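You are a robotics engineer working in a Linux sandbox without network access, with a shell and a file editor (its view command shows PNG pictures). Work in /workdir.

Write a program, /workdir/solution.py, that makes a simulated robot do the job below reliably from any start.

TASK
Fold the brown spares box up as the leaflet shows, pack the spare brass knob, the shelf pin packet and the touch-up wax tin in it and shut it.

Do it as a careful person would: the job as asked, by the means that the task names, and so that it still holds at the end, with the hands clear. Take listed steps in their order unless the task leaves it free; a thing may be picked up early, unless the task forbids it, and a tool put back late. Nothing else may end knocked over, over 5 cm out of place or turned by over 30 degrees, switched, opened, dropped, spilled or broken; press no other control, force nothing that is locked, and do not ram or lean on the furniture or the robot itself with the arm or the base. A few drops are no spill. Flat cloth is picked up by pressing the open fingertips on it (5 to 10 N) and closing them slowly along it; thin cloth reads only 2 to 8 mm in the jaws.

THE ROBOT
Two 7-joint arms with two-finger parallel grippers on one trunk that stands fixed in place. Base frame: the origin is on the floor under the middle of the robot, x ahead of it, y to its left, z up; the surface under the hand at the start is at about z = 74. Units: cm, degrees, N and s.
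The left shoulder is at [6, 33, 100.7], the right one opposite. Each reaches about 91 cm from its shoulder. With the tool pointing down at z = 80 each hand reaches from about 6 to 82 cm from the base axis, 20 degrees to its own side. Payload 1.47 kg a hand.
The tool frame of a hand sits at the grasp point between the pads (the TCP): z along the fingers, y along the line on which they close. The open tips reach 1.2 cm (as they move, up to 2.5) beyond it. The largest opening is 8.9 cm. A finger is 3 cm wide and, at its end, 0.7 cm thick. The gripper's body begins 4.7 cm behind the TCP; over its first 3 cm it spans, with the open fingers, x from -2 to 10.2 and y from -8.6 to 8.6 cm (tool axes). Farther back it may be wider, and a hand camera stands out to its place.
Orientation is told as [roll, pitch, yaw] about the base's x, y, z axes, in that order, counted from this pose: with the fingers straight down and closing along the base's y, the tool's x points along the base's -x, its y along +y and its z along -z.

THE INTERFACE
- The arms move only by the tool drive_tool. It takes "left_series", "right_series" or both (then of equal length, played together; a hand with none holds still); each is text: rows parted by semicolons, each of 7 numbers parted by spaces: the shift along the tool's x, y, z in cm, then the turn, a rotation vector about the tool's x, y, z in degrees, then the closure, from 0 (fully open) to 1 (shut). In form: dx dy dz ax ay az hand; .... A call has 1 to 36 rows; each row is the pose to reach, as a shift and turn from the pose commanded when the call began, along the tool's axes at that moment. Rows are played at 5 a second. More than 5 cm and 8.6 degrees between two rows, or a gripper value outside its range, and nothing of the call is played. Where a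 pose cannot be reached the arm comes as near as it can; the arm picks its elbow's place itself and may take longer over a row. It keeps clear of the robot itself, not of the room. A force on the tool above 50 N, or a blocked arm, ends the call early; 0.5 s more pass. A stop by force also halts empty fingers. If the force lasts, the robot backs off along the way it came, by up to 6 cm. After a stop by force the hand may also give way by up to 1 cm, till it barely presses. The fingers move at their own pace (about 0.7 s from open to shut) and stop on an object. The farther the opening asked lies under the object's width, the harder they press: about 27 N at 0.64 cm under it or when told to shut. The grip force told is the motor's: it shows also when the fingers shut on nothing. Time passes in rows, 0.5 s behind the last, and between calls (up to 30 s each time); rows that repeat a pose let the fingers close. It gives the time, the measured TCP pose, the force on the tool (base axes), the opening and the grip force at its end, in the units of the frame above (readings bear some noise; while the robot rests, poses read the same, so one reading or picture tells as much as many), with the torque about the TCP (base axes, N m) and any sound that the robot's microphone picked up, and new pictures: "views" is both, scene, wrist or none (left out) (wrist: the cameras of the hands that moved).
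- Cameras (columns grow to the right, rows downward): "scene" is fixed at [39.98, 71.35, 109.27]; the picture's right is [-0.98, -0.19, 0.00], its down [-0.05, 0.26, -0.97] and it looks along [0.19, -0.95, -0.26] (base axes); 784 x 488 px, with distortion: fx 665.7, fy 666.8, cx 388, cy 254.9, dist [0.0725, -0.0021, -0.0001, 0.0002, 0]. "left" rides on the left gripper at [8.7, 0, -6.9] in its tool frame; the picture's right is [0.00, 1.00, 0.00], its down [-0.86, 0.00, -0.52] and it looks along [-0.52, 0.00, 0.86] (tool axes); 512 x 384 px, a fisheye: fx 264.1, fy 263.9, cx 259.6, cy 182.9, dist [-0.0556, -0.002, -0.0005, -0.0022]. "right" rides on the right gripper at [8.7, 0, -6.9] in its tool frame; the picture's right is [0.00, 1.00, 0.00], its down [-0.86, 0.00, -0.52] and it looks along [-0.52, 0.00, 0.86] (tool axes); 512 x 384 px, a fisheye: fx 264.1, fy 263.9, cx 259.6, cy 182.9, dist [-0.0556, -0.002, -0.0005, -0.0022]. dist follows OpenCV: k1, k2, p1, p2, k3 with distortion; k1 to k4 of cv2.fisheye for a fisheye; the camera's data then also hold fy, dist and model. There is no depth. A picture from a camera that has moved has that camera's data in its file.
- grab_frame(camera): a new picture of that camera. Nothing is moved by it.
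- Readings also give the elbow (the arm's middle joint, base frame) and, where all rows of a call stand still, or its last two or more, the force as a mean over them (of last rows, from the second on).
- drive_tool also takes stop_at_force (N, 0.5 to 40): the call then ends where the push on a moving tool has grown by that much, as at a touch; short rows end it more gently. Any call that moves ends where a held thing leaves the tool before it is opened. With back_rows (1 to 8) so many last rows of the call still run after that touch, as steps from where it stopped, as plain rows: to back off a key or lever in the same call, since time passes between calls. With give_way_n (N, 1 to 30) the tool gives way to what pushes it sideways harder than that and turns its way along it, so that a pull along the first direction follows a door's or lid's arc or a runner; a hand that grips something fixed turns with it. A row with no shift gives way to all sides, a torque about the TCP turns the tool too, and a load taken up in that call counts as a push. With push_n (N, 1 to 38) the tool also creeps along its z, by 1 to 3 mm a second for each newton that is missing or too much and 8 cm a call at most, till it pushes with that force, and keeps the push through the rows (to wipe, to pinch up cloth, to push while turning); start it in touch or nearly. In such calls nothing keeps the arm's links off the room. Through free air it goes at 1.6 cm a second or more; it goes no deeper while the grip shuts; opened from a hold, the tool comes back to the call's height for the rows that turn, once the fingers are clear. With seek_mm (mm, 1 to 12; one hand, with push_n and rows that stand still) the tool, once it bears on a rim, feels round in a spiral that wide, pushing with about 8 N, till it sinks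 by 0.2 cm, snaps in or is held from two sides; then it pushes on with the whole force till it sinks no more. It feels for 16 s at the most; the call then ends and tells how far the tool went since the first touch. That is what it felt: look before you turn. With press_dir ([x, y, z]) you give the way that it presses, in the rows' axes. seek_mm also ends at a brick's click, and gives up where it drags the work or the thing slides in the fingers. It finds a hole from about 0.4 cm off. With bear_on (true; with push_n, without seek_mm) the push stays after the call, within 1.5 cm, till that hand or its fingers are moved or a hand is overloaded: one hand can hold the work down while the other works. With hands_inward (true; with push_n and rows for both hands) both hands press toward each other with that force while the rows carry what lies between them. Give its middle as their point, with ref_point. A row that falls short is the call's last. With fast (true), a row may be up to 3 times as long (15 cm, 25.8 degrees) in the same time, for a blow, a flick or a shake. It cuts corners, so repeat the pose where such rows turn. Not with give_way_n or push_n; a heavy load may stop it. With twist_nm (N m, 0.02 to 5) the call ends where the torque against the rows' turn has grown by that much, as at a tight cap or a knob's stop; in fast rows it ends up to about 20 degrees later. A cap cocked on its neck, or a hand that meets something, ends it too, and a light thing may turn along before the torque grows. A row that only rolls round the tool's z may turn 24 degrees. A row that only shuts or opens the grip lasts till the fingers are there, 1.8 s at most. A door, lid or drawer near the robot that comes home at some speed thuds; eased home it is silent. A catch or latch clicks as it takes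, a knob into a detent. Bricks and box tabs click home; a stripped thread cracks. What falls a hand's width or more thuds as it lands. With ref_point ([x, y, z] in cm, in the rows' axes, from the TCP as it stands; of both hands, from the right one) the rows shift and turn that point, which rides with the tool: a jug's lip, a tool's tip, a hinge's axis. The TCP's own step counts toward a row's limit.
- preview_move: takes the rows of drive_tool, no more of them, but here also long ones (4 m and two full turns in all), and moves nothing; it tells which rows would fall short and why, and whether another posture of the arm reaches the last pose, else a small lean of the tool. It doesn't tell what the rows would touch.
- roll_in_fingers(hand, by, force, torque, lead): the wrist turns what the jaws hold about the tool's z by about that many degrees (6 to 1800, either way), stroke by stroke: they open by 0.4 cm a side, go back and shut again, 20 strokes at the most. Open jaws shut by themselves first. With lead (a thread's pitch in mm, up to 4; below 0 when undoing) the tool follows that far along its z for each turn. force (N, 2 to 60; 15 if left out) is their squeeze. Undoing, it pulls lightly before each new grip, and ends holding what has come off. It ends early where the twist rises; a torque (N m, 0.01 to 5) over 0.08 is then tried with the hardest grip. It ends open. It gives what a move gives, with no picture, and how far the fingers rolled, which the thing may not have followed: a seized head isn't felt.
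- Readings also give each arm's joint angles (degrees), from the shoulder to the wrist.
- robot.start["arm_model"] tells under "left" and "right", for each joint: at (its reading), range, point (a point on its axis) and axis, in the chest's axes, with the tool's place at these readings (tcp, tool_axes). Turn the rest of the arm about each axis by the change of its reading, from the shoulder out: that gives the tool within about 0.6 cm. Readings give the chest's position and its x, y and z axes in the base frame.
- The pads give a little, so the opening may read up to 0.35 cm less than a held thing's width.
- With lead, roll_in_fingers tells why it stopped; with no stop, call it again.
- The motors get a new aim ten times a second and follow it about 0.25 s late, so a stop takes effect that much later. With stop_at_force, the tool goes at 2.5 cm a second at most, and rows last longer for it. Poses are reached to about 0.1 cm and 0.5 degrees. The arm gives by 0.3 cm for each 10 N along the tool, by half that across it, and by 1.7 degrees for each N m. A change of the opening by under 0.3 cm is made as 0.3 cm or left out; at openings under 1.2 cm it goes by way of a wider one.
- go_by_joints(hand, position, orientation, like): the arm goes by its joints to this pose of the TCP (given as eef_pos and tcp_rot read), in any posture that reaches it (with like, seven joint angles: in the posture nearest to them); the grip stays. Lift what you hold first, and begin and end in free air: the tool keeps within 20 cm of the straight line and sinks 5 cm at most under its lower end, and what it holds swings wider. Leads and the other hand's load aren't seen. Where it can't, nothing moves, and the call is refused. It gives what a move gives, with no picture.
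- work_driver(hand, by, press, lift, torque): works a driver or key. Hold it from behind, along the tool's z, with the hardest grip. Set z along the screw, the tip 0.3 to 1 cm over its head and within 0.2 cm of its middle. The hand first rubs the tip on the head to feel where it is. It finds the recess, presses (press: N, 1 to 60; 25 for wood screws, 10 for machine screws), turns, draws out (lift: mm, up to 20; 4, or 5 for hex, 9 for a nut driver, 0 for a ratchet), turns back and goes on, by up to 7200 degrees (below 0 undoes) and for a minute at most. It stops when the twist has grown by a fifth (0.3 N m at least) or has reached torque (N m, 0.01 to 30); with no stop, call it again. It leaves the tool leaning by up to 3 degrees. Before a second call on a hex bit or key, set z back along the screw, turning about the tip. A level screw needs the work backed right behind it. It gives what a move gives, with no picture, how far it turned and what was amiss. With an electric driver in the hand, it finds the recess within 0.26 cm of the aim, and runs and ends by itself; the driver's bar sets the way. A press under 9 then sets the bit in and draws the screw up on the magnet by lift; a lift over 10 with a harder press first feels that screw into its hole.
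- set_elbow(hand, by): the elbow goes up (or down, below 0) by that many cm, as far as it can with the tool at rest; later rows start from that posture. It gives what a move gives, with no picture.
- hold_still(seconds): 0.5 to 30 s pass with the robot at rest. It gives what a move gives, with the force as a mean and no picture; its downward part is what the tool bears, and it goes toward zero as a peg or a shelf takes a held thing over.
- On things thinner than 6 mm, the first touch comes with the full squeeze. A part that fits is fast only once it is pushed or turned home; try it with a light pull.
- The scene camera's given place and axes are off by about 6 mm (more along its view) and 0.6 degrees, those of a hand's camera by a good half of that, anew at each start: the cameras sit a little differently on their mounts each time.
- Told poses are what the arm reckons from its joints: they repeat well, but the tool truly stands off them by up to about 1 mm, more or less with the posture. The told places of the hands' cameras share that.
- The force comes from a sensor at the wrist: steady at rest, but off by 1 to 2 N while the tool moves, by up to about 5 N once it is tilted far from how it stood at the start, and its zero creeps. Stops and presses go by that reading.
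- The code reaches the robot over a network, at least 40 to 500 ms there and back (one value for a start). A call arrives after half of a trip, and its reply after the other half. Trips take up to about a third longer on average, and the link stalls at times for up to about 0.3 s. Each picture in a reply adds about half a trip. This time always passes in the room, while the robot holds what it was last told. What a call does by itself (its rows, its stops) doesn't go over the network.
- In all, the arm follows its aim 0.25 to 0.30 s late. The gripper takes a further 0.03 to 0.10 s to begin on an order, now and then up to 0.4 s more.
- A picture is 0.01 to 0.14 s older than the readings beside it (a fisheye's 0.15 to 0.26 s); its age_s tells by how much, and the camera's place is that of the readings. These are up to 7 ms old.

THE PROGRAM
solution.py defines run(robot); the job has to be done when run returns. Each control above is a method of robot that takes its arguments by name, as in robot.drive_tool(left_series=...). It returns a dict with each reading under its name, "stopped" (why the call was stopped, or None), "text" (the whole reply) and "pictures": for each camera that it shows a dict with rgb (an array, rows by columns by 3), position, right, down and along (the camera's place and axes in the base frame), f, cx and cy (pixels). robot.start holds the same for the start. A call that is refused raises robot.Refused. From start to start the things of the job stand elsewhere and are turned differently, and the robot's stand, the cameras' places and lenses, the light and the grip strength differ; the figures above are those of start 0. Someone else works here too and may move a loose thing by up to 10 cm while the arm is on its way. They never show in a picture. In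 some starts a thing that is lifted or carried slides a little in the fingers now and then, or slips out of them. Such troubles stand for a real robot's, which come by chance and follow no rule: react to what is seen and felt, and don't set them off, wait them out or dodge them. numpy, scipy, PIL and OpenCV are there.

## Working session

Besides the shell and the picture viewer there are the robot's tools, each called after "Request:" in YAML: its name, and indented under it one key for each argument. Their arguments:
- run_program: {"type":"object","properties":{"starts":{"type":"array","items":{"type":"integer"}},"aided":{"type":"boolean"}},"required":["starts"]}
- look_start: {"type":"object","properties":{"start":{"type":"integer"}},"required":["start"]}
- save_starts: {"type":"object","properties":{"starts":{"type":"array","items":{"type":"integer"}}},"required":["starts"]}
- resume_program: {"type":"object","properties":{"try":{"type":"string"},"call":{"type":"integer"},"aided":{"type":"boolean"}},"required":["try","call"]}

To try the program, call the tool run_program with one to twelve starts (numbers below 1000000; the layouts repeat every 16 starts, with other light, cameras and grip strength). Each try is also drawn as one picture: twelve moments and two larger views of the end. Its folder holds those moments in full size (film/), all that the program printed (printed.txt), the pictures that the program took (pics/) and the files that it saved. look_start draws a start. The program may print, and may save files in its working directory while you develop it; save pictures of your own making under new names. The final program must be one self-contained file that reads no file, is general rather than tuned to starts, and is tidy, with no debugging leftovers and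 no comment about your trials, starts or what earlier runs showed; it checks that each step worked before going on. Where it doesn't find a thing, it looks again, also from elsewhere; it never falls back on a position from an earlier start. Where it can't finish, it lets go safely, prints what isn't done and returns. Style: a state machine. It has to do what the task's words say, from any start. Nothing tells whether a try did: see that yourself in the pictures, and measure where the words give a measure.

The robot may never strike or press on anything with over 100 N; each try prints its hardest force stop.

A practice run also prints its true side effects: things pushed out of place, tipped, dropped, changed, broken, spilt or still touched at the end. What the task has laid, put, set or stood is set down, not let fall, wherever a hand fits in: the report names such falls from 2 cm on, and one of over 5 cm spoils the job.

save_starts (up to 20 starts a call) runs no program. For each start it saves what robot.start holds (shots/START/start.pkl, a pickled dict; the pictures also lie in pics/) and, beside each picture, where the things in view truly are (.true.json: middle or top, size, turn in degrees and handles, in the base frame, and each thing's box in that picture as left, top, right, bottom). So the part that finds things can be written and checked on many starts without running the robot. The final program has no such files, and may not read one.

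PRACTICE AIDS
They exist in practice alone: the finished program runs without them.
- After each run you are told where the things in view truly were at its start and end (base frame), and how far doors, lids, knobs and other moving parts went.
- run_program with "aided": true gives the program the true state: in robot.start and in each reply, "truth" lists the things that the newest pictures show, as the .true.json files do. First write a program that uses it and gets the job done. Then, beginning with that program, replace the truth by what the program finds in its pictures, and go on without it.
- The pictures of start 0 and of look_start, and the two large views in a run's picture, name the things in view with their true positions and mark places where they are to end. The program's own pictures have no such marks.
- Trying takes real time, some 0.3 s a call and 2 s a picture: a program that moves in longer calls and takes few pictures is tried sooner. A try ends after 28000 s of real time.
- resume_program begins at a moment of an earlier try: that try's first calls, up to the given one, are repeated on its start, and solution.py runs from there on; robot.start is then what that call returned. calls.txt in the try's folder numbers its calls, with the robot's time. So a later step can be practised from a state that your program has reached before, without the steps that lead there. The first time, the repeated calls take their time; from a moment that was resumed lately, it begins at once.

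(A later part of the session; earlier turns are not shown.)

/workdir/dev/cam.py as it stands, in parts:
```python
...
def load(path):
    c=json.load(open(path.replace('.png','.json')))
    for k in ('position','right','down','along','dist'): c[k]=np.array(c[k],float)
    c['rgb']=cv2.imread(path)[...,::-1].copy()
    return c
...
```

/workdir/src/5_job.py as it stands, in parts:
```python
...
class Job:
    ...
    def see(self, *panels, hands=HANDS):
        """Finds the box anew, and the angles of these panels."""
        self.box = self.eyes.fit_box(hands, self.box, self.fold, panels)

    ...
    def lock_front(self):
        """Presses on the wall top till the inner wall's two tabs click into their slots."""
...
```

Request:
run_program:
  starts: [1,5,6,9,13,14]
  aided: true

```text
start 1: the program ran to its end; ended at 605 s after 356 calls; force stops 0; side effects: none; picture: runs/043_start1/film.png
truly, at the start (base frame, cm): brown spares box middle [45.5, -24.7, 74.1], turned -162.0 degrees; spare brass knob middle [49.7, 21.9, 75.8], turned -147.0 degrees; brown spares box inside top [45.6, -24.8, 74.3], turned -162.0 degrees; shelf pin packet middle [54.0, 15.3, 75.3], turned -141.0 degrees; touch-up wax tin middle [58.2, 8.8, 75.3], turned -147.0 degrees; brown spares box front wall middle [42.6, -15.5, 74.1], turned to -0.0 degrees (shut 90.0, open 0.0); brown spares box wall top middle [41.8, -12.9, 74.1], turned to -0.0 degrees (shut 90.0, open 0.0); spares dish middle [54.0, 15.3, 74.7], turned -147.0 degrees; brown spares box inner wall middle [41.0, -10.4, 74.1], turned to 0.0 degrees (shut 90.0, open 0.0); brown spares box right front ear middle [32.5, -18.6, 74.1], turned to -0.0 degrees (shut 90.0, open 0.0); brown spares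 box left front ear middle [52.6, -12.2, 74.1], turned to -0.0 degrees (shut 90.0, open 0.0); brown spares box right side middle [35.5, -27.9, 74.1], turned to -0.0 degrees (shut 90.0, open 0.0); brown spares box left side middle [55.6, -21.4, 74.1], turned to -0.0 degrees (shut 90.0, open 0.0); brown spares box back wall middle [48.5, -33.8, 74.1], turned to -0.0 degrees (shut 90.0, open 0.0); brown spares box right back ear middle [38.4, -37.0, 74.1], turned to 0.0 degrees (shut 90.0, open 0.0); brown spares box left back ear middle [58.5, -30.5, 74.1], turned to 0.0 degrees (shut 90.0, open 0.0)
truly, at the end (base frame, cm): brown spares box middle [47.8, -16.5, 74.1], turned -178.0 degrees; brown spares box inside top [47.8, -16.7, 74.3], turned -178.0 degrees; brown spares box wall top middle [47.6, -9.7, 78.9], turned to 93.9 degrees (shut 90.0, open 0.0); spares dish middle [53.5, 15.5, 74.7], turned -147.0 degrees; brown spares box front wall middle [47.6, -9.3, 76.6], turned to 89.4 degrees (shut 90.0, open 0.0); brown spares box inner wall middle [47.6, -10.0, 76.5], turned to 85.3 degrees (shut 90.0, open 0.0); brown spares box lid flap middle [47.6, -10.4, 76.9], turned to 89.6 degrees (shut 90.0, open 0.0); brown spares box lid middle [47.8, -17.0, 78.9], turned to 90.5 degrees (shut 90.0, open 0.0); brown spares box left lid wing middle [55.6, -16.5, 77.1], turned to 87.8 degrees (shut 90.0, open 0.0); brown spares box right lid wing middle [40.0, -17.0, 77.1], turned to 87.8 degrees (shut 90.0, open 0.0); brown spares box left side middle [56.0, -16.2, 76.6], turned to 89.8 degrees (shut 90.0, open 0.0); brown spares box right side middle [39.6, -16.8, 76.6], turned to 89.9 degrees (shut 90.0, open 0.0); brown spares box back wall middle [48.0, -23.7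, 76.6], turned to 89.7 degrees (shut 90.0, open 0.0); spares box leaflet middle [78.0, -19.2, 87.3], turned -91.0 degrees
truly, parts that move: brown spares box front wall turns from 90 (shut) to 0 (open) degrees: -0 at the start, -0.1 to 93.1 on the way, 89.4 at the end; brown spares box wall top turns from 90 (shut) to 0 (open) degrees: -0 at the start, -0 to 98.3 on the way, 93.9 at the end; brown spares box inner wall turns from 90 (shut) to 0 (open) degrees: 0 at the start, 0 to 105.8 on the way, 85.3 at the end; brown spares box right front ear turns from 90 (shut) to 0 (open) degrees: -0 at the start, -12.7 to 146.8 on the way, 89.6 at the end; brown spares box left front ear turns from 90 (shut) to 0 (open) degrees: -0 at the start, -10.8 to 146.7 on the way, 89.6 at the end; brown spares box right side turns from 90 (shut) to 0 (open) degrees: -0 at the start, -0 to 142.5 on the way, 89.9 at the end; brown spares box left side turns from 90 (shut) to 0 (open) degrees: -0 at the start, -0 to 141.6 on the way, 89.8 at the end; brown spares box back wall turns from 90 (shut) to 0 (open) degrees: -0 at the start, -0.6 to 90.5 on the way, 89.7 at the end
done BW=90 FBE=90 FFE=90 FS=90 FWg=88 FW=89 IW=85 L=90 LF=90 NBE=90 NFE=90 NS=90 NW=88 WT=94 box=(47.8 -16.5 181.9)

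start 5: the program ran to its end; ended at 647 s after 361 calls; force stops 0; side effects: none; picture: runs/043_start5/film.png
truly, at the start (base frame, cm): brown spares box middle [53.1, 1.3, 74.1], turned -151.0 degrees; spare brass knob middle [58.5, 37.2, 75.8], turned -162.0 degrees; brown spares box inside top [53.2, 1.2, 74.3], turned -151.0 degrees; shelf pin packet middle [60.9, 29.7, 75.3], turned -156.0 degrees; touch-up wax tin middle [63.3, 22.3, 75.3], turned -162.0 degrees; brown spares box right side middle [43.9, -3.8, 74.1], turned to -0.0 degrees (shut 90.0, open 0.0); brown spares box right back ear middle [48.5, -12.1, 74.1], turned to 0.0 degrees (shut 90.0, open 0.0); brown spares box right front ear middle [39.2, 4.8, 74.1], turned to -0.0 degrees (shut 90.0, open 0.0); brown spares box back wall middle [57.8, -7.1, 74.1], turned to -0.0 degrees (shut 90.0, open 0.0); brown spares box front wall middle [48.5, 9.7, 74.1], turned to -0.0 degrees (shut 90.0, open 0.0); brown spares box wall top middle [47.2, 12.1, 74.1], turned to -0.0 degrees (shut 90.0, open 0.0); brown spares box right lid wing middle [53.9, -19.8, 74.1], turned to 0.0 degrees (shut 90.0, open 0.0); brown spares box inner wall middle [45.9, 14.5, 74.1], turned to 0.0 degrees (shut 90.0, open 0.0); brown spares box lid middle [62.1, -15.0, 74.1], turned to 0.0 degrees (shut 90.0, open 0.0); brown spares box left side middle [62.4, 6.4, 74.1], turned to -0.0 degrees (shut 90.0, open 0.0); brown spares box left back ear middle [67.0, -1.9, 74.1], turned to 0.0 degrees (shut 90.0, open 0.0)
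truly, at the end (base frame, cm): brown spares box middle [51.1, -4.7, 74.1], turned -175.0 degrees; brown spares box inside top [51.1, -4.9, 74.3], turned -175.0 degrees; brown spares box wall top middle [50.5, 2.1, 78.9], turned to 91.3 degrees (shut 90.0, open 0.0); brown spares box front wall middle [50.5, 2.4, 76.6], turned to 89.4 degrees (shut 90.0, open 0.0); brown spares box inner wall middle [50.5, 1.7, 76.6], turned to 87.8 degrees (shut 90.0, open 0.0); brown spares box lid flap middle [50.5, 1.3, 76.9], turned to 88.5 degrees (shut 90.0, open 0.0); spares dish middle [61.0, 29.7, 74.7], turned -162.0 degrees; brown spares box lid middle [51.1, -5.3, 78.9], turned to 91.4 degrees (shut 90.0, open 0.0); brown spares box left lid wing middle [58.8, -4.4, 77.1], turned to 87.8 degrees (shut 90.0, open 0.0); brown spares box right lid wing middle [43.3, -5.7, 77.1], turned to 87.8 degrees (shut 90.0, open 0.0); brown spares box left side middle [59.2, -4.0, 76.6], turned to 90.0 degrees (shut 90.0, open 0.0); brown spares box right side middle [42.9, -5.4, 76.6], turned to 90.0 degrees (shut 90.0, open 0.0); brown spares box back wall middle [51.7, -11.9, 76.6], turned to 88.8 degrees (shut 90.0, open 0.0); spares box leaflet middle [85.0, -10.4, 87.3], turned -84.0 degrees
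truly, parts that move: brown spares box right side turns from 90 (shut) to 0 (open) degrees: -0 at the start, -0 to 143.1 on the way, 90 at the end; brown spares box right back ear turns from 90 (shut) to 0 (open) degrees: 0 at the start, -14.2 to 151 on the way, 90 at the end; brown spares box right front ear turns from 90 (shut) to 0 (open) degrees: -0 at the start, -13.9 to 145.8 on the way, 89.6 at the end; brown spares box back wall turns from 90 (shut) to 0 (open) degrees: -0 at the start, -0.6 to 90.5 on the way, 88.8 at the end; brown spares box front wall turns from 90 (shut) to 0 (open) degrees: -0 at the start, -0.1 to 93.1 on the way, 89.4 at the end; brown spares box wall top turns from 90 (shut) to 0 (open) degrees: -0 at the start, -0 to 98.1 on the way, 91.3 at the end; brown spares box right lid wing turns from 90 (shut) to 0 (open) degrees: 0 at the start, 0 to 104.6 on the way, 87.8 at the end; brown spares box inner wall turns from 90 (shut) to 0 (open) degrees: 0 at the start, 0 to 105.6 on the way, 87.8 at the end
done BW=89 FBE=90 FFE=90 FS=90 FWg=88 FW=89 IW=88 L=91 LF=88 NBE=90 NFE=90 NS=90 NW=88 WT=91 box=(51.1 -4.7 184.9)

start 6: the program ran to its end; ended at 521 s after 310 calls; force stops 0; side effects: none; picture: runs/043_start6/film.png
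truly, at the start (base frame, cm): brown spares box middle [65.0, -4.3, 74.1], turned -178.0 degrees; spare brass knob middle [58.0, 19.7, 75.8], turned -7.0 degrees; brown spares box inside top [65.0, -4.5, 74.3], turned -178.0 degrees; shelf pin packet middle [58.9, 27.4, 75.3], turned -1.0 degrees; touch-up wax tin middle [59.9, 35.2, 75.3], turned -7.0 degrees; spares dish middle [58.9, 27.4, 74.7], turned -7.0 degrees; brown spares box right side middle [54.4, -4.6, 74.1], turned to -0.0 degrees (shut 90.0, open 0.0); brown spares box right back ear middle [54.7, -14.1, 74.1], turned to 0.0 degrees (shut 90.0, open 0.0); brown spares box right front ear middle [54.1, 5.2, 74.1], turned to -0.0 degrees (shut 90.0, open 0.0); brown spares box right lid wing middle [56.0, -23.5, 74.1], turned to 0.0 degrees (shut 90.0, open 0.0); brown spares box inner wall middle [64.5, 10.7, 74.1], turned to 0.0 degrees (shut 90.0, open 0.0); brown spares box back wall middle [65.2, -13.9, 74.1], turned to -0.0 degrees (shut 90.0, open 0.0); brown spares box wall top middle [64.6, 8.0, 74.1], turned to -0.0 degrees (shut 90.0, open 0.0)
truly, at the end (base frame, cm): brown spares box middle [52.7, -8.5, 74.1], turned -178.0 degrees; spare brass knob middle [52.7, -5.9, 75.7], turned 1.0 degrees; brown spares box inside top [52.7, -8.7, 74.3], turned -178.0 degrees; shelf pin packet middle [60.5, 31.2, 75.3], turned 0.0 degrees; touch-up wax tin middle [60.0, 35.1, 75.3], turned -11.0 degrees; spares dish middle [58.9, 27.5, 74.7], turned -7.0 degrees; brown spares box lid flap middle [53.3, -28.6, 88.6], turned to 48.6 degrees (shut 90.0, open 0.0); brown spares box lid middle [53.2, -23.9, 82.1], turned to 0.3 degrees (shut 90.0, open 0.0); brown spares box left lid wing middle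 [62.0, -22.9, 83.3], turned to 52.5 degrees (shut 90.0, open 0.0); brown spares box right lid wing middle [44.4, -23.4, 83.3], turned to 52.6 degrees (shut 90.0, open 0.0); brown spares box back wall middle [53.0, -17.4, 75.8], turned to 43.6 degrees (shut 90.0, open 0.0); brown spares box left back ear middle [58.3, -15.2, 76.5], turned to 88.7 degrees (shut 90.0, open 0.0); brown spares box right back ear middle [47.5, -15.6, 76.5], turned to 88.7 degrees (shut 90.0, open 0.0); brown spares box front wall middle [52.5, -1.3, 76.6], turned to 89.4 degrees (shut 90.0, open 0.0); brown spares box wall top middle [52.5, -1.7, 78.9], turned to 93.8 degrees (shut 90.0, open 0.0); brown spares box inner wall middle [52.5, -2.0, 76.5], turned to 85.3 degrees (shut 90.0, open 0.0)
truly, parts that move: brown spares box right side turns from 90 (shut) to 0 (open) degrees: -0 at the start, -3.7 to 142.4 on the way, 90.9 at the end; brown spares box right back ear turns from 90 (shut) to 0 (open) degrees: 0 at the start, -12.8 to 152.4 on the way, 88.7 at the end; brown spares box right front ear turns from 90 (shut) to 0 (open) degrees: -0 at the start, -12.5 to 146.4 on the way, 89.6 at the end; brown spares box right lid wing turns from 90 (shut) to 0 (open) degrees: 0 at the start, 0 to 104.5 on the way, 52.6 at the end; brown spares box inner wall turns from 90 (shut) to 0 (open) degrees: 0 at the start, 0 to 103.5 on the way, 85.3 at the end; brown spares box back wall turns from 90 (shut) to 0 (open) degrees: -0 at the start, -0.5 to 90.5 on the way, 43.6 at the end; brown spares box wall top turns from 90 (shut) to 0 (open) degrees: -0 at the start, -0 to 98.3 on the way, 93.8 at the end; brown spares box front wall turns from 90 (shut) to 0 (open) degrees: -0 at the start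, -0 to 92.7 on the way, 89.4 at the end
FAILED pack call 294 the shelf pin packet is not in the fingers
FAILED pack call 310 the shelf pin packet is not in the fingers

start 9: the program ran to its end; ended at 167 s after 104 calls; force stops 0; side effects: spares box back is still touched; picture: runs/043_start9/film.png
truly, at the start (base frame, cm): brown spares box middle [64.3, -5.3, 74.1], turned -174.0 degrees; spare brass knob middle [72.8, 30.0, 75.8], turned -114.0 degrees; brown spares box inside top [64.3, -5.5, 74.3], turned -174.0 degrees; shelf pin packet middle [80.0, 26.9, 75.3], turned -108.0 degrees; touch-up wax tin middle [87.1, 23.7, 75.3], turned -114.0 degrees; brown spares box right back ear middle [54.8, -15.9, 74.1], turned to 0.0 degrees (shut 90.0, open 0.0); brown spares box right side middle [53.8, -6.4, 74.1], turned to -0.0 degrees (shut 90.0, open 0.0); brown spares box right lid wing middle [56.8, -25.1, 74.1], turned to 0.0 degrees (shut 90.0, open 0.0); brown spares box right front ear middle [52.8, 3.3, 74.1], turned to -0.0 degrees (shut 90.0, open 0.0); brown spares box back wall middle [65.3, -14.8, 74.1], turned to -0.0 degrees (shut 90.0, open 0.0); brown spares box lid middle [66.2, -23.8, 74.1], turned to 0.0 degrees (shut 90.0, open 0.0); brown spares box front wall middle [63.3, 4.2, 74.1], turned to -0.0 degrees (shut 90.0, open 0.0); brown spares box wall top middle [63.0, 7.0, 74.1], turned to -0.0 degrees (shut 90.0, open 0.0); brown spares box lid flap middle [67.2, -32.4, 74.1], turned to 0.0 degrees (shut 90.0, open 0.0); brown spares box inner wall middle [62.7, 9.6, 74.1], turned to 0.0 degrees (shut 90.0, open 0.0); brown spares box left back ear middle [75.8, -13.6, 74.1], turned to 0.0 degrees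 (shut 90.0, open 0.0)
truly, at the end (base frame, cm): brown spares box middle [63.8, -5.9, 74.1], turned 171.0 degrees; spare brass knob middle [72.8, 30.0, 75.8], turned -114.0 degrees; brown spares box inside top [63.8, -6.1, 74.3], turned 171.0 degrees; shelf pin packet middle [80.0, 26.9, 75.3], turned -108.0 degrees; touch-up wax tin middle [87.1, 23.7, 75.3], turned -114.0 degrees; brown spares box back wall middle [62.3, -15.4, 74.1], turned to -0.0 degrees (shut 90.0, open 0.0); brown spares box lid middle [60.8, -24.3, 74.2], turned to 0.3 degrees (shut 90.0, open 0.0); brown spares box right back ear middle [53.9, -13.9, 76.5], turned to -0.3 degrees (shut 90.0, open 0.0); brown spares box left back ear middle [72.6, -17.0, 74.8], turned to 0.7 degrees (shut 90.0, open 0.0); brown spares box right lid wing middle [51.3, -23.0, 74.2], turned to 0.0 degrees (shut 90.0, open 0.0); brown spares box left lid wing middle [70.1, -26.2, 74.2], turned to 0.1 degrees (shut 90.0, open 0.0); brown spares box right side middle [55.4, -4.5, 76.5], turned to 81.5 degrees (shut 90.0, open 0.0); brown spares box front wall middle [65.4, 3.5, 74.2], turned to 0.0 degrees (shut 90.0, open 0.0); brown spares box right front ear middle [57.0, 5.1, 76.5], turned to -0.4 degrees (shut 90.0, open 0.0); brown spares box wall top middle [65.9, 6.2, 74.2], turned to -0.0 degrees (shut 90.0, open 0.0); brown spares box left side middle [74.2, -7.7, 74.7], turned to 14.0 degrees (shut 90.0, open 0.0)
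truly, parts that move: brown spares box right back ear turns from 90 (shut) to 0 (open) degrees: 0 at the start, -14 to 0 on the way, -0.3 at the end; brown spares box right side turns from 90 (shut) to 0 (open) degrees: -0 at the start, -4.4 to 142.9 on the way, 81.5 at the end; brown spares box right lid wing turns from 90 (shut) to 0 (open) degrees: 0 at the start, 0 to 0 on the way, 0 at the end; brown spares box right front ear turns from 90 (shut) to 0 (open) degrees: -0 at the start, -13.8 to 0.8 on the way, -0.4 at the end; brown spares box back wall turns from 90 (shut) to 0 (open) degrees: -0 at the start, -0.4 to 0.1 on the way, -0 at the end; brown spares box lid turns from 90 (shut) to 0 (open) degrees: 0 at the start, -0.1 to 0.3 on the way, 0.3 at the end; brown spares box front wall turns from 90 (shut) to 0 (open) degrees: -0 at the start, -0 to 0.1 on the way, 0 at the end; brown spares box wall top turns from 90 (shut) to 0 (open) degrees: -0 at the start, -0 to -0 on the way, -0 at the end
FAILED fold_sides call 87 the far side stands at 14 degrees
FAILED fold_sides call 104 the far side stands at 14 degrees

start 13: the program ran to its end; ended at 612 s after 339 calls; force stops 0; side effects: spares box lid is still touched; picture: runs/043_start13/film.png
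truly, at the start (base frame, cm): brown spares box middle [54.3, -2.6, 74.1], turned 160.0 degrees; spare brass knob middle [38.4, 24.5, 75.8], turned -95.0 degrees; brown spares box inside top [54.2, -2.7, 74.3], turned 160.0 degrees; shelf pin packet middle [46.2, 23.8, 75.3], turned -89.0 degrees; touch-up wax tin middle [54.0, 23.1, 75.3], turned -95.0 degrees; brown spares box right back ear middle [41.1, -7.9, 74.1], turned to 0.0 degrees (shut 90.0, open 0.0); brown spares box back wall middle [51.0, -11.6, 74.1], turned to -0.0 degrees (shut 90.0, open 0.0); brown spares box right side middle [44.4, 1.1, 74.1], turned to -0.0 degrees (shut 90.0, open 0.0); brown spares box right lid wing middle [38.8, -17.0, 74.1], turned to 0.0 degrees (shut 90.0, open 0.0); brown spares box lid middle [47.8, -20.0, 74.1], turned to 0.0 degrees (shut 90.0, open 0.0); brown spares box left back ear middle [60.9, -15.1, 74.1], turned to 0.0 degrees (shut 90.0, open 0.0); brown spares box left lid wing middle [56.7, -23.6, 74.1], turned to 0.0 degrees (shut 90.0, open 0.0); brown spares box left side middle [64.2, -6.2, 74.1], turned to -0.0 degrees (shut 90.0, open 0.0); brown spares box lid flap middle [44.9, -28.1, 74.1], turned to 0.0 degrees (shut 90.0, open 0.0); brown spares box right front ear middle [47.7, 10.2, 74.1], turned to -0.0 degrees (shut 90.0, open 0.0); brown spares box front wall middle [57.6, 6.4, 74.1], turned to -0.0 degrees (shut 90.0, open 0.0)
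truly, at the end (base frame, cm): brown spares box middle [46.3, -2.0, 74.1], turned -167.0 degrees; spare brass knob middle [45.6, 0.3, 75.7], turned -168.0 degrees; brown spares box inside top [46.4, -2.2, 74.3], turned -167.0 degrees; shelf pin packet middle [43.1, -4.5, 75.2], turned 13.0 degrees; touch-up wax tin middle [50.5, -2.1, 75.2], turned 24.0 degrees; brown spares box left lid wing middle [56.1, -5.2, 85.2], turned to 53.2 degrees (shut 90.0, open 0.0); brown spares box lid middle [47.8, -8.6, 85.3], turned to 28.4 degrees (shut 90.0, open 0.0); brown spares box lid flap middle [47.1, -5.4, 92.6], turned to 49.1 degrees (shut 90.0, open 0.0); brown spares box left back ear middle [53.2, -7.5, 76.6], turned to 89.0 degrees (shut 90.0, open 0.0); brown spares box wall top middle [44.8, 4.7, 79.0], turned to 89.5 degrees (shut 90.0, open 0.0); brown spares box back wall middle [48.1, -9.6, 76.5], turned to 75.4 degrees (shut 90.0, open 0.0); brown spares box front wall middle [44.7, 5.0, 76.6], turned to 89.4 degrees (shut 90.0, open 0.0); brown spares box left side middle [54.3, -0.2, 76.6], turned to 89.1 degrees (shut 90.0, open 0.0); brown spares box right lid wing middle [38.9, -9.1, 85.2], turned to 53.5 degrees (shut 90.0, open 0.0); brown spares box right back ear middle [42.5, -9.9, 76.6], turned to 89.0 degrees (shut 90.0, open 0.0); brown spares box right side middle [38.4, -3.8, 76.6], turned to 89.6 degrees (shut 90.0, open 0.0)
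truly, parts that move: brown spares box right back ear turns from 90 (shut) to 0 (open) degrees: 0 at the start, -15.7 to 151.6 on the way, 89 at the end; brown spares box back wall turns from 90 (shut) to 0 (open) degrees: -0 at the start, -0.6 to 91 on the way, 75.4 at the end; brown spares box right side turns from 90 (shut) to 0 (open) degrees: -0 at the start, -0 to 143.7 on the way, 89.6 at the end; brown spares box right lid wing turns from 90 (shut) to 0 (open) degrees: 0 at the start, 0 to 105.3 on the way, 53.5 at the end; brown spares box lid turns from 90 (shut) to 0 (open) degrees: 0 at the start, 0 to 43.1 on the way, 28.4 at the end; brown spares box left back ear turns from 90 (shut) to 0 (open) degrees: 0 at the start, -13.1 to 151.7 on the way, 89 at the end; brown spares box left lid wing turns from 90 (shut) to 0 (open) degrees: 0 at the start, 0 to 104.8 on the way, 53.2 at the end; brown spares box left side turns from 90 (shut) to 0 (open) degrees: -0 at the start, -0 to 142.7 on the way, 89.1 at the end
FAILED close_wings call 339 the lid stands at 28 degrees

start 14: the program ran to its end; ended at 451 s after 232 calls; force stops 0; side effects: none; picture: runs/043_start14/film.png
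truly, at the start (base frame, cm): brown spares box middle [62.2, -2.1, 74.1], turned 132.0 degrees; spare brass knob middle [55.7, 39.3, 75.8], turned -165.0 degrees; brown spares box inside top [62.1, -2.2, 74.3], turned 132.0 degrees; shelf pin packet middle [57.7, 31.8, 75.3], turned -159.0 degrees; touch-up wax tin middle [59.8, 24.3, 75.3], turned -165.0 degrees; brown spares box right lid wing middle [41.8, -7.8, 74.1], turned to 0.0 degrees (shut 90.0, open 0.0); brown spares box right back ear middle [48.1, -0.7, 74.1], turned to 0.0 degrees (shut 90.0, open 0.0); brown spares box lid middle [48.5, -14.6, 74.1], turned to -0.0 degrees (shut 90.0, open 0.0); brown spares box back wall middle [55.1, -8.5, 74.1], turned to -0.0 degrees (shut 90.0, open 0.0); brown spares box lid flap middle [42.1, -20.4, 74.1], turned to 0.0 degrees (shut 90.0, open 0.0); brown spares box right side middle [55.1, 5.7, 74.1], turned to 0.0 degrees (shut 90.0, open 0.0); brown spares box left lid wing middle [54.7, -21.9, 74.1], turned to 0.0 degrees (shut 90.0, open 0.0); brown spares box left back ear middle [62.3, -16.3, 74.1], turned to 0.0 degrees (shut 90.0, open 0.0); brown spares box left side middle [69.3, -9.9, 74.1], turned to -0.0 degrees (shut 90.0, open 0.0); brown spares box right front ear middle [62.3, 12.3, 74.1], turned to -0.0 degrees (shut 90.0, open 0.0); brown spares box front wall middle [69.3, 4.4, 74.1], turned to -0.0 degrees (shut 90.0, open 0.0)
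truly, at the end (base frame, cm): brown spares box middle [57.1, -7.8, 74.2], turned 164.0 degrees; spare brass knob middle [55.7, 39.3, 75.8], turned -165.0 degrees; brown spares box inside top [57.0, -7.9, 74.3], turned 164.0 degrees; shelf pin packet middle [57.7, 31.8, 75.3], turned -159.0 degrees; touch-up wax tin middle [59.8, 24.3, 75.3], turned -165.0 degrees; brown spares box wall top middle [59.0, -1.2, 79.1], turned to 70.4 degrees (shut 90.0, open 0.0); brown spares box inner wall middle [58.8, -1.6, 76.8], turned to 106.2 degrees (shut 90.0, open 0.0); brown spares box front wall middle [59.0, -0.9, 76.6], turned to 89.6 degrees (shut 90.0, open 0.0); brown spares box right front ear middle [53.9, 0.2, 76.6], turned to 89.6 degrees (shut 90.0, open 0.0); brown spares box left front ear middle [64.0, -2.6, 76.6], turned to 89.6 degrees (shut 90.0, open 0.0); brown spares box right back ear middle [49.9, -12.9, 76.6], turned to 88.8 degrees (shut 90.0, open 0.0); brown spares box left back ear middle [60.5, -15.9, 76.6], turned to 88.9 degrees (shut 90.0, open 0.0); brown spares box back wall middle [54.5, -17.0, 74.2], turned to -0.0 degrees (shut 90.0, open 0.0); brown spares box right side middle [49.2, -5.5, 76.6], turned to 88.4 degrees (shut 90.0, open 0.0); brown spares box left side middle [65.0, -10.0, 76.6], turned to 88.4 degrees (shut 90.0, open 0.0); brown spares box lid middle [52.0, -25.7, 74.2], turned to -0.0 degrees (shut 90.0, open 0.0)
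truly, parts that move: brown spares box right lid wing turns from 90 (shut) to 0 (open) degrees: 0 at the start, 0 to 0 on the way, 0 at the end; brown spares box right back ear turns from 90 (shut) to 0 (open) degrees: 0 at the start, -13.2 to 150.9 on the way, 88.8 at the end; brown spares box lid turns from 90 (shut) to 0 (open) degrees: -0 at the start, -0.9 to 0.4 on the way, -0 at the end; brown spares box back wall turns from 90 (shut) to 0 (open) degrees: -0 at the start, -0.5 to 1.5 on the way, -0 at the end; brown spares box lid flap turns from 90 (shut) to 0 (open) degrees: 0 at the start, 0 to 0.5 on the way, 0.5 at the end; brown spares box right side turns from 90 (shut) to 0 (open) degrees: 0 at the start, -3.2 to 142.6 on the way, 88.4 at the end; brown spares box left lid wing turns from 90 (shut) to 0 (open) degrees: 0 at the start, 0 to 0.5 on the way, 0.5 at the end; brown spares box left back ear turns from 90 (shut) to 0 (open) degrees: 0 at the start, -10.3 to 151 on the way, 88.9 at the end
FAILED lock_front call 214 the tabs did not click home
FAILED lock_front call 232 the tabs did not click home
```

```bash
cd /workdir; for d in runs/043*; do echo == $d; grep -E '^==|FAILED|>>' $d/log.txt | cut -c1-170 | tail -5; done
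```

```text
== runs/043_start1
== crease_flap call 257 t 0 18:06:09
   >> 267 drive_tool ['stopped in row 3 (left hand): the held thing left the tool; the commanded pose is now the measured one']
== pack call 269 t 451.1 18:08:42
== close_wings call 312 t 528.7 18:13:11
== tuck_flap call 334 t 0 18:16:31
== runs/043_start13
   >> 298 drive_tool ["stopped in row 12 (left hand): the force on the tool changed by as much as was asked; the commanded pose now lies on the row's line, as far along a
   >> 312 drive_tool ["stopped in row 8 (left hand): the force on the tool changed by as much as was asked; the commanded pose now lies on the row's line, as far along as
== close_wings call 316 t 569.5 18:14:41
   >> 330 drive_tool ['stopped in row 8 (right hand): the held thing left the tool; the commanded pose is now the measured one']
FAILED the lid stands at 28 degrees
== runs/043_start14
== roll_front call 177 t 352.3 18:01:15
== lock_front call 203 t 399.5 18:04:01
FAILED the tabs did not click home
== lock_front call 221 t 0 18:06:05
FAILED the tabs did not click home
== runs/043_start5
   >> 271 drive_tool ['stopped in row 3 (left hand): the held thing left the tool; the commanded pose is now the measured one']
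== pack call 273 t 486.7 18:11:52
== close_wings call 316 t 568.2 18:16:37
   >> 330 drive_tool ['stopped in row 8 (right hand): the held thing left the tool; the commanded pose is now the measured one']
== tuck_flap call 339 t 0 18:19:35
== runs/043_start6
   >> 293 drive_tool ['stopped in row 3 (left hand): the held thing left the tool; the commanded pose is now the measured one']
FAILED the shelf pin packet is not in the fingers
== pack call 301 t 0 18:10:32
   >> 309 drive_tool ['stopped in row 3 (left hand): the held thing left the tool; the commanded pose is now the measured one']
FAILED the shelf pin packet is not in the fingers
== runs/043_start9
== fold_sides call 91 t 0 17:44:42
   >> 95 drive_tool ['left hand out of reach, approached as far as the arm can: row 4 (row 4: the arm is stretched; short by 2.8 cm and 0.0 degrees)']
   >> 96 drive_tool ['left hand out of reach, approached as far as the arm can: row 1 (row 1: the arm is stretched; short by 0.9 cm and 0.0 degrees)']
   >> 97 drive_tool ['left hand out of reach, approached as far as the arm can: row 9 (row 9: the arm is stretched; short by 0.4 cm and 0.0 degrees)']
FAILED the far side stands at 14 degrees
```

```bash
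cd /workdir
sed -i 's/if ex and k!=.grab_frame.: print(.   >>.,s.n,k,\[e\[:200\]/if ex and k!="grab_frame": print("   >>",s.n,k,[e[:110]/' dev/hooks.py; sed -n '/== start_sides/,$p' runs/043_start9/log.txt | cut -c1-150 | grep -v '^   q' | head -48
```

```text
== start_sides call 37 t 52.3 17:38:39
  see  box=(58.0 -6.0 180.0) 
level 0.01 0.18 
steer 0 (3.80 -0.10 0.90) (-3.20 -0.20 -0.50) (14.45 0.07 -0.13) (-14.40 0.10 0.22) 
steer 0 (11.90 -0.20 1.10) (-11.30 0.00 -0.40) (14.55 0.14 -0.20) (-14.28 0.34 0.44) 
steer 0 (18.60 -0.40 -0.20) (-18.40 0.90 -0.10) (14.64 0.08 -0.29) (-14.16 0.34 0.51) 
steer 0 (23.50 -0.70 0.70) (-24.30 0.40 -0.10) (14.68 0.17 -0.19) (-14.11 0.19 0.47) 
steer 4 (25.20 -0.30 0.20) (-25.20 1.20 0.40) (14.66 0.05 0.32) (-14.10 0.12 0.67) 
steer 8 (26.40 -0.30 0.70) (-25.80 0.90 0.70) (14.62 0.06 0.62) (-14.08 0.05 0.92) 
steer 13 (26.10 -0.90 2.40) (-25.70 0.60 1.60) (14.53 0.00 1.14) (-14.02 0.01 1.34) 
steer 18 (25.50 -1.50 4.00) (-23.90 1.70 2.70) (14.36 0.03 1.63) (-13.93 -0.02 1.78) 
steer 24 (26.70 -1.40 8.80) (-23.20 1.80 6.30) (14.10 0.02 2.25) (-13.67 -0.04 2.34) 
steer 31 (26.50 -2.40 13.70) (-20.90 1.90 8.00) (13.72 0.09 2.83) (-13.43 -0.07 2.86) 
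steer 38 (24.00 -3.40 19.90) (-19.60 2.10 10.20) (13.07 0.08 3.55) (-13.16 -0.07 3.24) 
  see FS=14 NS=26 box=(63.6 -5.9 170.6) 
== fold_sides call 59 t 84.1 17:40:54
  see FS=14 NS=26 box=(63.8 -5.9 170.7) 
side (2.97 -1.44 8.50) (5.17 -2.93 3.01) FS=14 NBE=-14 NFE=-14 NS=143 box=(63.8 -5.9 170.5)
  see FS=14 NS=82 box=(63.8 -5.9 170.5) 
   >> 78 drive_tool ['left hand out of reach, approached as far as the arm can: row 4 (row 4: the arm is stretched; short by 2.8 cm and 0.0 degrees)']
   >> 79 drive_tool ['left hand out of reach, approached as far as the arm can: row 1 (row 1: the arm is stretched; short by 0.8 cm and 0.0 degrees)']
   >> 80 drive_tool ['left hand out of reach, approached as far as the arm can: row 6 (row 6: the arm is stretched; short by 0.4 cm and 0.0 degrees)']
side (0.39 0.07 3.60) (-2.24 -3.66 0.92) FS=14 NS=82 box=(63.8 -5.9 170.7)
  see FS=14 NS=82 box=(63.8 -5.9 170.6) 
FAILED the far side stands at 14 degrees
== fold_sides call 91 t 0 17:44:42
  see FS=14 NS=82 box=(63.8 -5.9 170.6) 
   >> 95 drive_tool ['left hand out of reach, approached as far as the arm can: row 4 (row 4: the arm is stretched; short by 2.8 cm and 0.0 degrees)']
   >> 96 drive_tool ['left hand out of reach, approached as far as the arm can: row 1 (row 1: the arm is stretched; short by 0.9 cm and 0.0 degrees)']
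   >> 97 drive_tool ['left hand out of reach, approached as far as the arm can: row 9 (row 9: the arm is stretched; short by 0.4 cm and 0.0 degrees)']
side (1.45 -0.77 11.60) (-2.73 -3.48 0.95) FS=14 NS=82 box=(63.8 -5.9 170.7)
  see FS=14 NS=82 box=(63.8 -5.9 170.6) 
FAILED the far side stands at 14 degrees
```

```bash
cd /workdir && sed -n '/== slide/,$p' runs/043_start14/log.txt | cut -c1-170 | grep -v -E '^   q|^slide|^ear |^roll 1|^ears' | sed 's/FBE=[0-9]* FFE=[0-9]* //; s/NBE=[0-9]* NFE=[0-9]* //' | head -90
```

```text
== slide_blank call 6 t 0 17:33:55
  see  box=(62.2 -2.1 132.5) 
  see  box=(53.0 -6.0 183.0) 
== calibrate call 31 t 0 17:40:16
== start_sides call 45 t 77.3 17:41:19
  see  box=(53.0 -6.0 183.0) 
level -0.07 0.26 
steer 0 (4.90 -0.06 1.10) (-4.30 0.12 0.40) (14.57 0.02 -0.21) (-14.44 0.17 0.30) 
steer 0 (12.01 -0.12 1.10) (-11.41 0.19 -0.40) (14.63 0.15 -0.30) (-14.37 0.19 0.49) 
steer 0 (19.14 0.31 1.10) (-18.87 1.08 -0.20) (14.70 0.09 -0.31) (-14.26 0.28 0.59) 
steer 0 (23.61 -0.43 0.20) (-23.58 0.93 -0.20) (14.76 0.07 -0.26) (-14.21 0.29 0.41) 
steer 4 (25.42 -0.32 0.10) (-24.57 1.18 1.30) (14.79 0.05 0.20) (-14.18 0.07 0.82) 
steer 8 (26.13 -0.16 0.70) (-25.44 1.83 1.30) (14.70 -0.05 0.60) (-14.14 0.01 1.02) 
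steer 13 (26.26 -1.47 1.80) (-25.70 0.64 1.90) (14.63 -0.01 1.05) (-14.07 -0.00 1.37) 
steer 18 (26.93 -2.10 4.30) (-24.67 1.28 3.60) (14.49 0.05 1.55) (-13.96 -0.02 1.82) 
steer 24 (26.39 -2.78 9.20) (-21.86 1.34 5.40) (14.18 0.04 2.25) (-13.77 -0.03 2.35) 
steer 31 (26.76 -3.30 13.50) (-20.94 1.79 8.80) (13.84 0.11 2.75) (-13.46 -0.08 2.95) 
steer 38 (10.58 1.35 3.70) (-14.87 0.87 8.80) (13.03 0.08 3.27) (-13.15 -0.10 3.33) 
  see FS=14 NS=30 box=(56.7 -6.3 175.5) 
== fold_sides call 67 t 113.4 17:44:13
  see FS=14 NS=30 box=(56.8 -6.2 175.7) 
side (3.14 -0.47 8.80) (5.24 -2.87 2.92) FS=14 NBE=-13 NFE=-13 NS=143 box=(56.8 -6.2 175.7)
  see FS=14 NS=82 box=(56.8 -6.2 175.5) 
side (-2.88 -0.43 8.60) (-5.51 -3.09 2.73) FBE=-10 FFE=-10 FS=141 NS=82 box=(56.7 -6.2 176.4)
  see FS=81 NS=82 box=(56.7 -6.2 176.4) 
== fold_front_ears call 95 t 0 17:48:42
  see FS=81 NS=82 box=(56.7 -6.2 176.4) 
  see FS=81 NFE=87 NS=82 box=(56.7 -6.2 176.4) 
  see FFE=86 FS=82 NFE=87 NS=82 box=(56.7 -6.2 176.4) 
== fold_back_ears call 117 t 222.0 17:52:32
  see FFE=86 FS=82 NFE=87 NS=82 box=(56.4 -6.4 176.1) 
  see FFE=86 FS=82 NS=83 box=(56.4 -6.4 176.1) 
  see FS=82 NS=83 box=(56.4 -6.5 175.9) 
== raise_front call 146 t 287.6 17:57:15
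  see FS=82 NS=83 box=(56.3 -6.2 176.1) 
edge (1.38 -5.52 1.20) (-0.05 -17.39 0.01) 
edge (-1.16 -4.99 -0.10) (-0.09 -17.30 0.51) FS=82 FW=4 IW=2 NS=83 WT=2 box=(56.3 -6.3 176.1)
edge (0.45 -6.58 0.00) (-0.08 -17.32 0.53) FS=82 FW=4 IW=2 NS=83 WT=2 box=(56.3 -6.3 176.2)
edge (2.77 -6.73 0.80) (-0.01 -17.09 0.57) FS=82 FW=5 IW=3 NS=83 WT=4 box=(56.3 -6.3 176.4)
edge (-0.57 -1.84 -0.70) (-0.07 -15.62 2.41) FS=82 FW=13 IW=7 NS=83 WT=8 box=(56.3 -6.3 176.4)
  see FS=81 FW=52 IW=2 NS=82 WT=17 box=(56.4 -6.3 176.4) 
== roll_front call 177 t 352.3 18:01:15
  see FS=81 FW=52 NS=82 WT=17 box=(56.0 -6.4 176.3) 
  see FS=92 FW=52 NS=92 WT=17 box=(56.0 -6.4 176.3) 
roll (0.52 -0.27 4.70) FS=92 FW=90 IW=23 NS=92 WT=70 box=(55.9 -6.7 176.4)
rolled FS=91 FW=90 IW=109 NS=90 WT=69 box=(56.0 -6.2 175.9)
== lock_front call 203 t 399.5 18:04:01
  see FS=88 FW=90 IW=108 NS=88 WT=70 box=(56.6 -7.4 164.5) 
lock 8 (3.86 -1.21 8.60) (-0.11 -6.59 5.25) 0 
lock 18 (7.00 -2.42 17.30) (-0.20 -6.57 5.24) 0 
lock 28 (8.91 -2.20 27.60) (-0.40 -6.50 5.23) 0 
lock 36 (13.27 -3.69 35.20) (-0.42 -6.49 5.22) 0 
FAILED the tabs did not click home
== lock_front call 221 t 0 18:06:05
  see FS=88 FW=90 IW=107 NS=88 WT=70 box=(56.9 -7.6 164.3) 
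lock 8 (1.73 -0.97 6.80) (-0.11 -6.69 5.27) 0 
lock 18 (5.80 -2.52 16.90) (-0.20 -6.64 5.22) 0 
lock 28 (10.45 -3.19 27.50) (-0.32 -6.58 5.22) 0 
lock 36 (11.00 -3.66 34.80) (-0.48 -6.54 5.21) 0 
FAILED the tabs did not click home
```

```bash
cd /workdir && F='s/FBE=[0-9]* //; s/FFE=[0-9]* //; s/NBE=[0-9]* //; s/NFE=[0-9]* //'; for s in 1 5 6 13; do echo "## $s"; sed -n '/== lock_front/,/== raise_back/p' runs/043_start$s/log.txt | grep -v '^   q\|^==' | sed "$F" | cut -c1-120; done; for s in 1 5 6 13; do echo "## $s"; sed -n '/== pack/,$p' runs/043_start$s/log.txt | grep -v '^   q\|force on the tool changed' | sed "$F; s/FS=[0-9]* //; s/ FW=.*IW=[0-9]*//; s/NS=[0-9]* //; s/WT=[0-9]* //" | cut -c1-150; done; sed -n '/== roll_front/,$p' runs/043_start14/log.txt | grep '^   q'
```

```text
## 1
  see FS=92 FW=90 IW=103 NS=92 WT=76 box=(47.5 -17.7 179.6) 
   >> 205 drive_tool ['heard: click, click']
lock 8 (1.91 -1.19 8.10) (-0.09 -6.56 5.17) 2 
lock 18 (6.13 -4.96 17.70) (-0.10 -6.49 5.07) 2 
lock 28 (6.54 -6.56 28.70) (-0.26 -6.32 5.02) 2 
  see FS=90 FW=89 IW=85 NS=90 WT=94 box=(47.5 -17.6 180.4) 
## 5
  see FS=92 FW=90 IW=103 NS=92 WT=76 box=(50.9 -5.9 184.3) 
   >> 209 drive_tool ['heard: click, click']
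lock 8 (2.89 -1.52 7.80) (-0.04 -6.58 5.17) 2 
lock 18 (6.50 -4.30 18.10) (-0.10 -6.48 5.12) 2 
lock 28 (6.82 -3.92 27.70) (-0.28 -6.34 5.04) 2 
  see FS=89 FW=89 IW=88 NS=91 WT=91 box=(50.9 -5.7 184.5) 
## 6
   >> 200 drive_tool ['stopped in row 3 (right hand): the held thing left the tool; the commanded pose is now the measur
  see FS=92 FW=90 IW=101 NS=92 WT=78 box=(52.8 -8.8 181.5) 
   >> 207 drive_tool ['heard: click, click']
lock 8 (2.77 -1.27 7.70) (-0.01 -6.52 5.13) 2 
lock 18 (5.92 -3.06 16.80) (-0.06 -6.42 5.05) 2 
lock 28 (6.87 -4.88 26.50) (-0.18 -6.31 4.99) 2 
  see FS=91 FW=89 IW=85 NS=91 WT=94 box=(52.7 -8.7 181.7) 
## 13
  see FS=92 FW=90 IW=102 NS=92 WT=77 box=(46.7 -5.8 187.7) 
   >> 209 drive_tool ['heard: click, click']
lock 8 (2.89 -0.29 7.00) (-0.04 -6.65 5.15) 2 
lock 18 (6.88 -1.33 17.90) (-0.08 -6.52 5.06) 2 
lock 28 (11.38 -4.66 29.30) (-0.07 -6.48 5.00) 2 
  see FS=90 FW=89 IW=85 NS=91 WT=94 box=(46.7 -5.7 187.7) 
## 1
== pack call 269 t 451.1 18:08:42
grip spare brass knob 3.09 26.50 (0.20 0.10 -0.10) 
set (0.11 -2.86 0.37) (-0.50 -0.40 2.10) 3.09 
grip shelf pin packet 3.36 16.70 (-0.20 0.20 0.30) 
set (3.77 1.15 0.40) (-0.20 -0.10 1.20) 3.36 
grip touch-up wax tin 4.41 16.40 (0.40 0.10 -0.20) 
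set (-3.92 0.52 0.43) (0.40 -0.60 2.20) 4.41 
== close_wings call 312 t 528.7 18:13:11
  see BW=43 FWg=53 LF=49 NW=53 box=(47.5 -17.3 180.5) 
over (-0.30 -0.10 0.00) (0.91 1.49 0.50) BW=90 FWg=53 L=42 LF=49 NW=53 box=(47.6 -17.2 181.1)
beside (0.00 0.00 0.00) (0.51 1.10 0.90) BW=90 FWg=53 L=41 LF=49 NW=53 box=(47.6 -17.1 181.8)
tucked (4.29 -1.44 0.60) (-3.60 0.53 1.20) BW=90 FWg=86 L=40 LF=49 NW=95 box=(47.5 -16.7 182.3)
down (4.19 -0.84 0.50) (-3.00 0.53 1.90) BW=90 FWg=88 L=62 LF=49 NW=96 box=(47.5 -16.7 182.5)
  see BW=90 FWg=88 L=62 LF=49 NW=88 box=(47.8 -16.6 181.7) 
== tuck_flap call 334 t 0 18:16:31
folded (0.43 -2.51 2.50) (0.29 2.99 -0.30) BW=90 FWg=88 L=65 LF=104 NW=88 box=(47.8 -16.7 181.9)
in (-0.59 -3.18 1.80) (0.50 3.39 -0.20) BW=90 FWg=88 L=76 LF=106 NW=88 box=(47.8 -16.7 181.7)
pressed (4.29 -3.83 15.00) (-0.18 0.81 -0.20) (0.03 -5.72 5.06) BW=90 FWg=88 L=90 LF=90 NW=88 box=(47.8 -16.5 181.7)
  see BW=90 FWg=88 L=90 LF=90 NW=88 box=(47.8 -16.5 181.9) 
## 5
== pack call 273 t 486.7 18:11:52
grip spare brass knob 3.08 26.00 (0.00 0.00 -0.20) 
set (0.15 -2.89 0.44) (-0.08 0.31 2.10) 3.08 
grip shelf pin packet 3.36 16.90 (0.30 -0.02 -0.30) 
set (3.78 1.16 0.40) (-0.27 0.42 0.40) 3.36 
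grip touch-up wax tin 4.48 17.10 (0.08 -0.31 -0.10) 
set (-3.97 0.48 0.35) (-0.05 0.61 1.50) 4.48 
== close_wings call 316 t 568.2 18:16:37
  see BW=44 FWg=53 LF=50 NW=53 box=(50.9 -5.7 184.7) 
over (-0.32 -1.48 -0.10) (-0.75 1.87 0.30) BW=90 FWg=53 L=44 LF=49 NW=53 box=(50.9 -5.6 185.0)
beside (0.00 0.00 0.00) (-0.09 0.11 0.80) BW=90 FWg=53 L=43 LF=49 NW=53 box=(50.9 -5.5 185.5)
   >> 330 drive_tool ['stopped in row 8 (right hand): the held thing left the tool; the commanded pose is now the measured one']
tucked (3.35 -0.78 -0.20) (-4.30 0.15 1.10) BW=90 FWg=90 L=41 LF=49 NW=95 box=(50.8 -5.1 186.1)
down (2.90 -0.14 -0.10) (-3.31 0.07 1.80) BW=90 FWg=99 L=62 LF=49 NW=91 box=(51.0 -5.0 184.9)
  see BW=90 FWg=89 L=62 LF=49 NW=90 box=(51.1 -4.9 184.9) 
== tuck_flap call 339 t 0 18:19:35
folded (0.89 -3.69 3.10) (0.13 2.70 0.00) BW=90 FWg=89 L=66 LF=102 NW=89 box=(51.2 -4.9 185.0)
in (-0.73 -2.65 2.60) (0.15 2.90 0.10) BW=90 FWg=88 L=76 LF=105 NW=88 box=(51.1 -4.9 184.9)
pressed (3.69 -3.83 15.40) (-0.07 0.31 0.30) (-0.03 -5.71 5.06) BW=89 FWg=88 L=91 LF=89 NW=88 box=(51.1 -4.7 184.9)
  see BW=89 FWg=88 L=91 LF=88 NW=88 box=(51.1 -4.7 184.9) 
## 6
== pack call 271 t 453.0 18:07:36
grip spare brass knob 3.08 24.00 (0.11 0.50 -0.30) 
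set (0.14 -2.86 0.38) (-0.51 -0.19 0.60) 3.08 
grip shelf pin packet 3.00 3.20 (-0.29 0.41 4.70) 
   >> 293 drive_tool ['stopped in row 3 (left hand): the held thing left the tool; the commanded pose is now the measured one']
FAILED the shelf pin packet is not in the fingers
== pack call 301 t 0 18:10:32
grip shelf pin packet 3.04 3.10 (-0.68 0.72 3.70) 
   >> 309 drive_tool ['stopped in row 3 (left hand): the held thing left the tool; the commanded pose is now the measured one']
FAILED the shelf pin packet is not in the fingers
## 13
== pack call 273 t 490.7 18:10:41
grip spare brass knob 3.08 25.80 (-0.10 0.01 -0.30) 
set (0.27 -2.86 0.41) (-0.10 0.01 1.40) 3.08 
grip shelf pin packet 3.35 26.70 (-0.27 0.24 -0.20) 
set (3.80 1.20 0.46) (0.28 -0.14 0.50) 3.35 
grip touch-up wax tin 4.45 23.70 (-3.86 2.75 8.90) 
set (-3.93 0.46 1.18) (0.11 0.09 1.10) 4.45 
== close_wings call 316 t 569.5 18:14:41
  see BW=44 FWg=53 LF=49 NW=53 box=(46.8 -5.6 188.1) 
over (-0.04 -0.30 -0.50) (0.55 0.33 1.10) BW=90 FWg=53 L=43 LF=49 NW=53 box=(46.7 -5.5 188.1)
beside (0.00 0.00 0.00) (-0.04 0.41 0.70) BW=90 FWg=53 L=42 LF=49 NW=53 box=(46.7 -5.4 188.5)
   >> 330 drive_tool ['stopped in row 8 (right hand): the held thing left the tool; the commanded pose is now the measured one']
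tucked (4.40 -1.03 0.50) (-4.05 1.38 1.60) BW=90 FWg=88 L=41 LF=49 NW=96 box=(46.7 -5.2 189.2)
down (1.92 -0.68 0.60) (-2.26 8.30 31.90) BW=91 FWg=79 L=42 LF=49 NW=93 box=(46.6 -3.3 190.5)
  see BW=75 FWg=53 L=28 LF=49 NW=54 box=(46.3 -2.0 192.8) 
FAILED the lid stands at 28 degrees
   q left [-20  19   1  84 -13  36 -15] [ 36  43  30 114  29  62  41]
   q right [-22   8  10 117  18  29 -16] [  0  27  26 120  24  57  97]
   q left [ 14  27   3  80 -10  54   4] [33 40  8 92 -2 68 37]
   q right [-15   0   9 116  18  41  72] [ -2  16  19 129  25  54  96]
```

```bash
cd /workdir && ls runs/043_start14/film | tr '\n' ' '; python3 - <<'E'
import json,numpy as np,cv2
R=json.load(open('runs/043_start6/see.json')); ims=[]
for r in R:
    if r['kind']=='spare':
        t=r['things'][r['name']]; print(r['n'],r['name'],t['centre'],t['yaw'],np.round(r['poses']['left'][0],1))
        ims.append(np.load('runs/043_start6/see%03d.npz'%r['n'])['left'][...,::-1])
R=json.load(open('runs/043_start14/see.json'))
for r in R[-4:]: print(r['n'],r['state'],np.round(r['box'],1))
z=np.load('runs/043_start14/see%03d.npz'%R[-2]['n'])
ims=ims[3:7]+[z['left'][...,::-1],z['right'][...,::-1]]
cv2.imwrite('v/a.png',np.vstack([np.hstack(ims[:3]),np.hstack(ims[3:6])]))
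E
sed -n 195,212p runs/043_start14/calls.txt | tr '\n' ';'
```

```text
00_0s.png 01_25s.png 02_38s.png 03_77s.png 04_113s.png 05_159s.png 06_190s.png 07_256s.png 08_321s.png 09_372s.png 10_396s.png 11_451s.png 32 spare brass knob [58.0, 19.7, 75.8] -7.0 [58.1 19.8 87. ]
33 spare brass knob [58.0, 19.7, 75.8] -7.0 [58.  19.6 80.6]
34 spare brass knob [52.7, -5.9, 75.7] 1.0 [52.7 -5.8 87.3]
35 shelf pin packet [58.9, 27.4, 75.3] -1.0 [59.  27.4 87. ]
36 shelf pin packet [60.5, 30.0, 75.3] 0.0 [58.9 27.5 80.5]
37 shelf pin packet [60.5, 30.6, 75.3] 0.0 [60.6 30.5 87. ]
38 shelf pin packet [60.5, 30.6, 75.3] 0.0 [60.5 30.6 80.4]
23 roll_front [ 56.   -6.4 176.3]
24 roll_front [ 56.   -6.4 176.3]
25 lock_front [ 56.6  -7.4 164.5]
26 lock_front [ 56.9  -7.6 164.3]
195 385.4 s grab_frame;196 389.3 s drive_tool;197 390.9 s drive_tool;198 392.8 s drive_tool;199 394.2 s drive_tool;200 395.7 s drive_tool;201 396.2 s grab_frame;202 397.7 s drive_tool;203 399.5 s drive_tool;204 401.0 s drive_tool;205 402.7 s drive_tool;206 404.2 s drive_tool;207 404.7 s grab_frame;208 405.3 s grab_frame;209 406.9 s drive_tool;210 409.5 s drive_tool;211 412.0 s drive_tool;212 414.6 s drive_tool;
```

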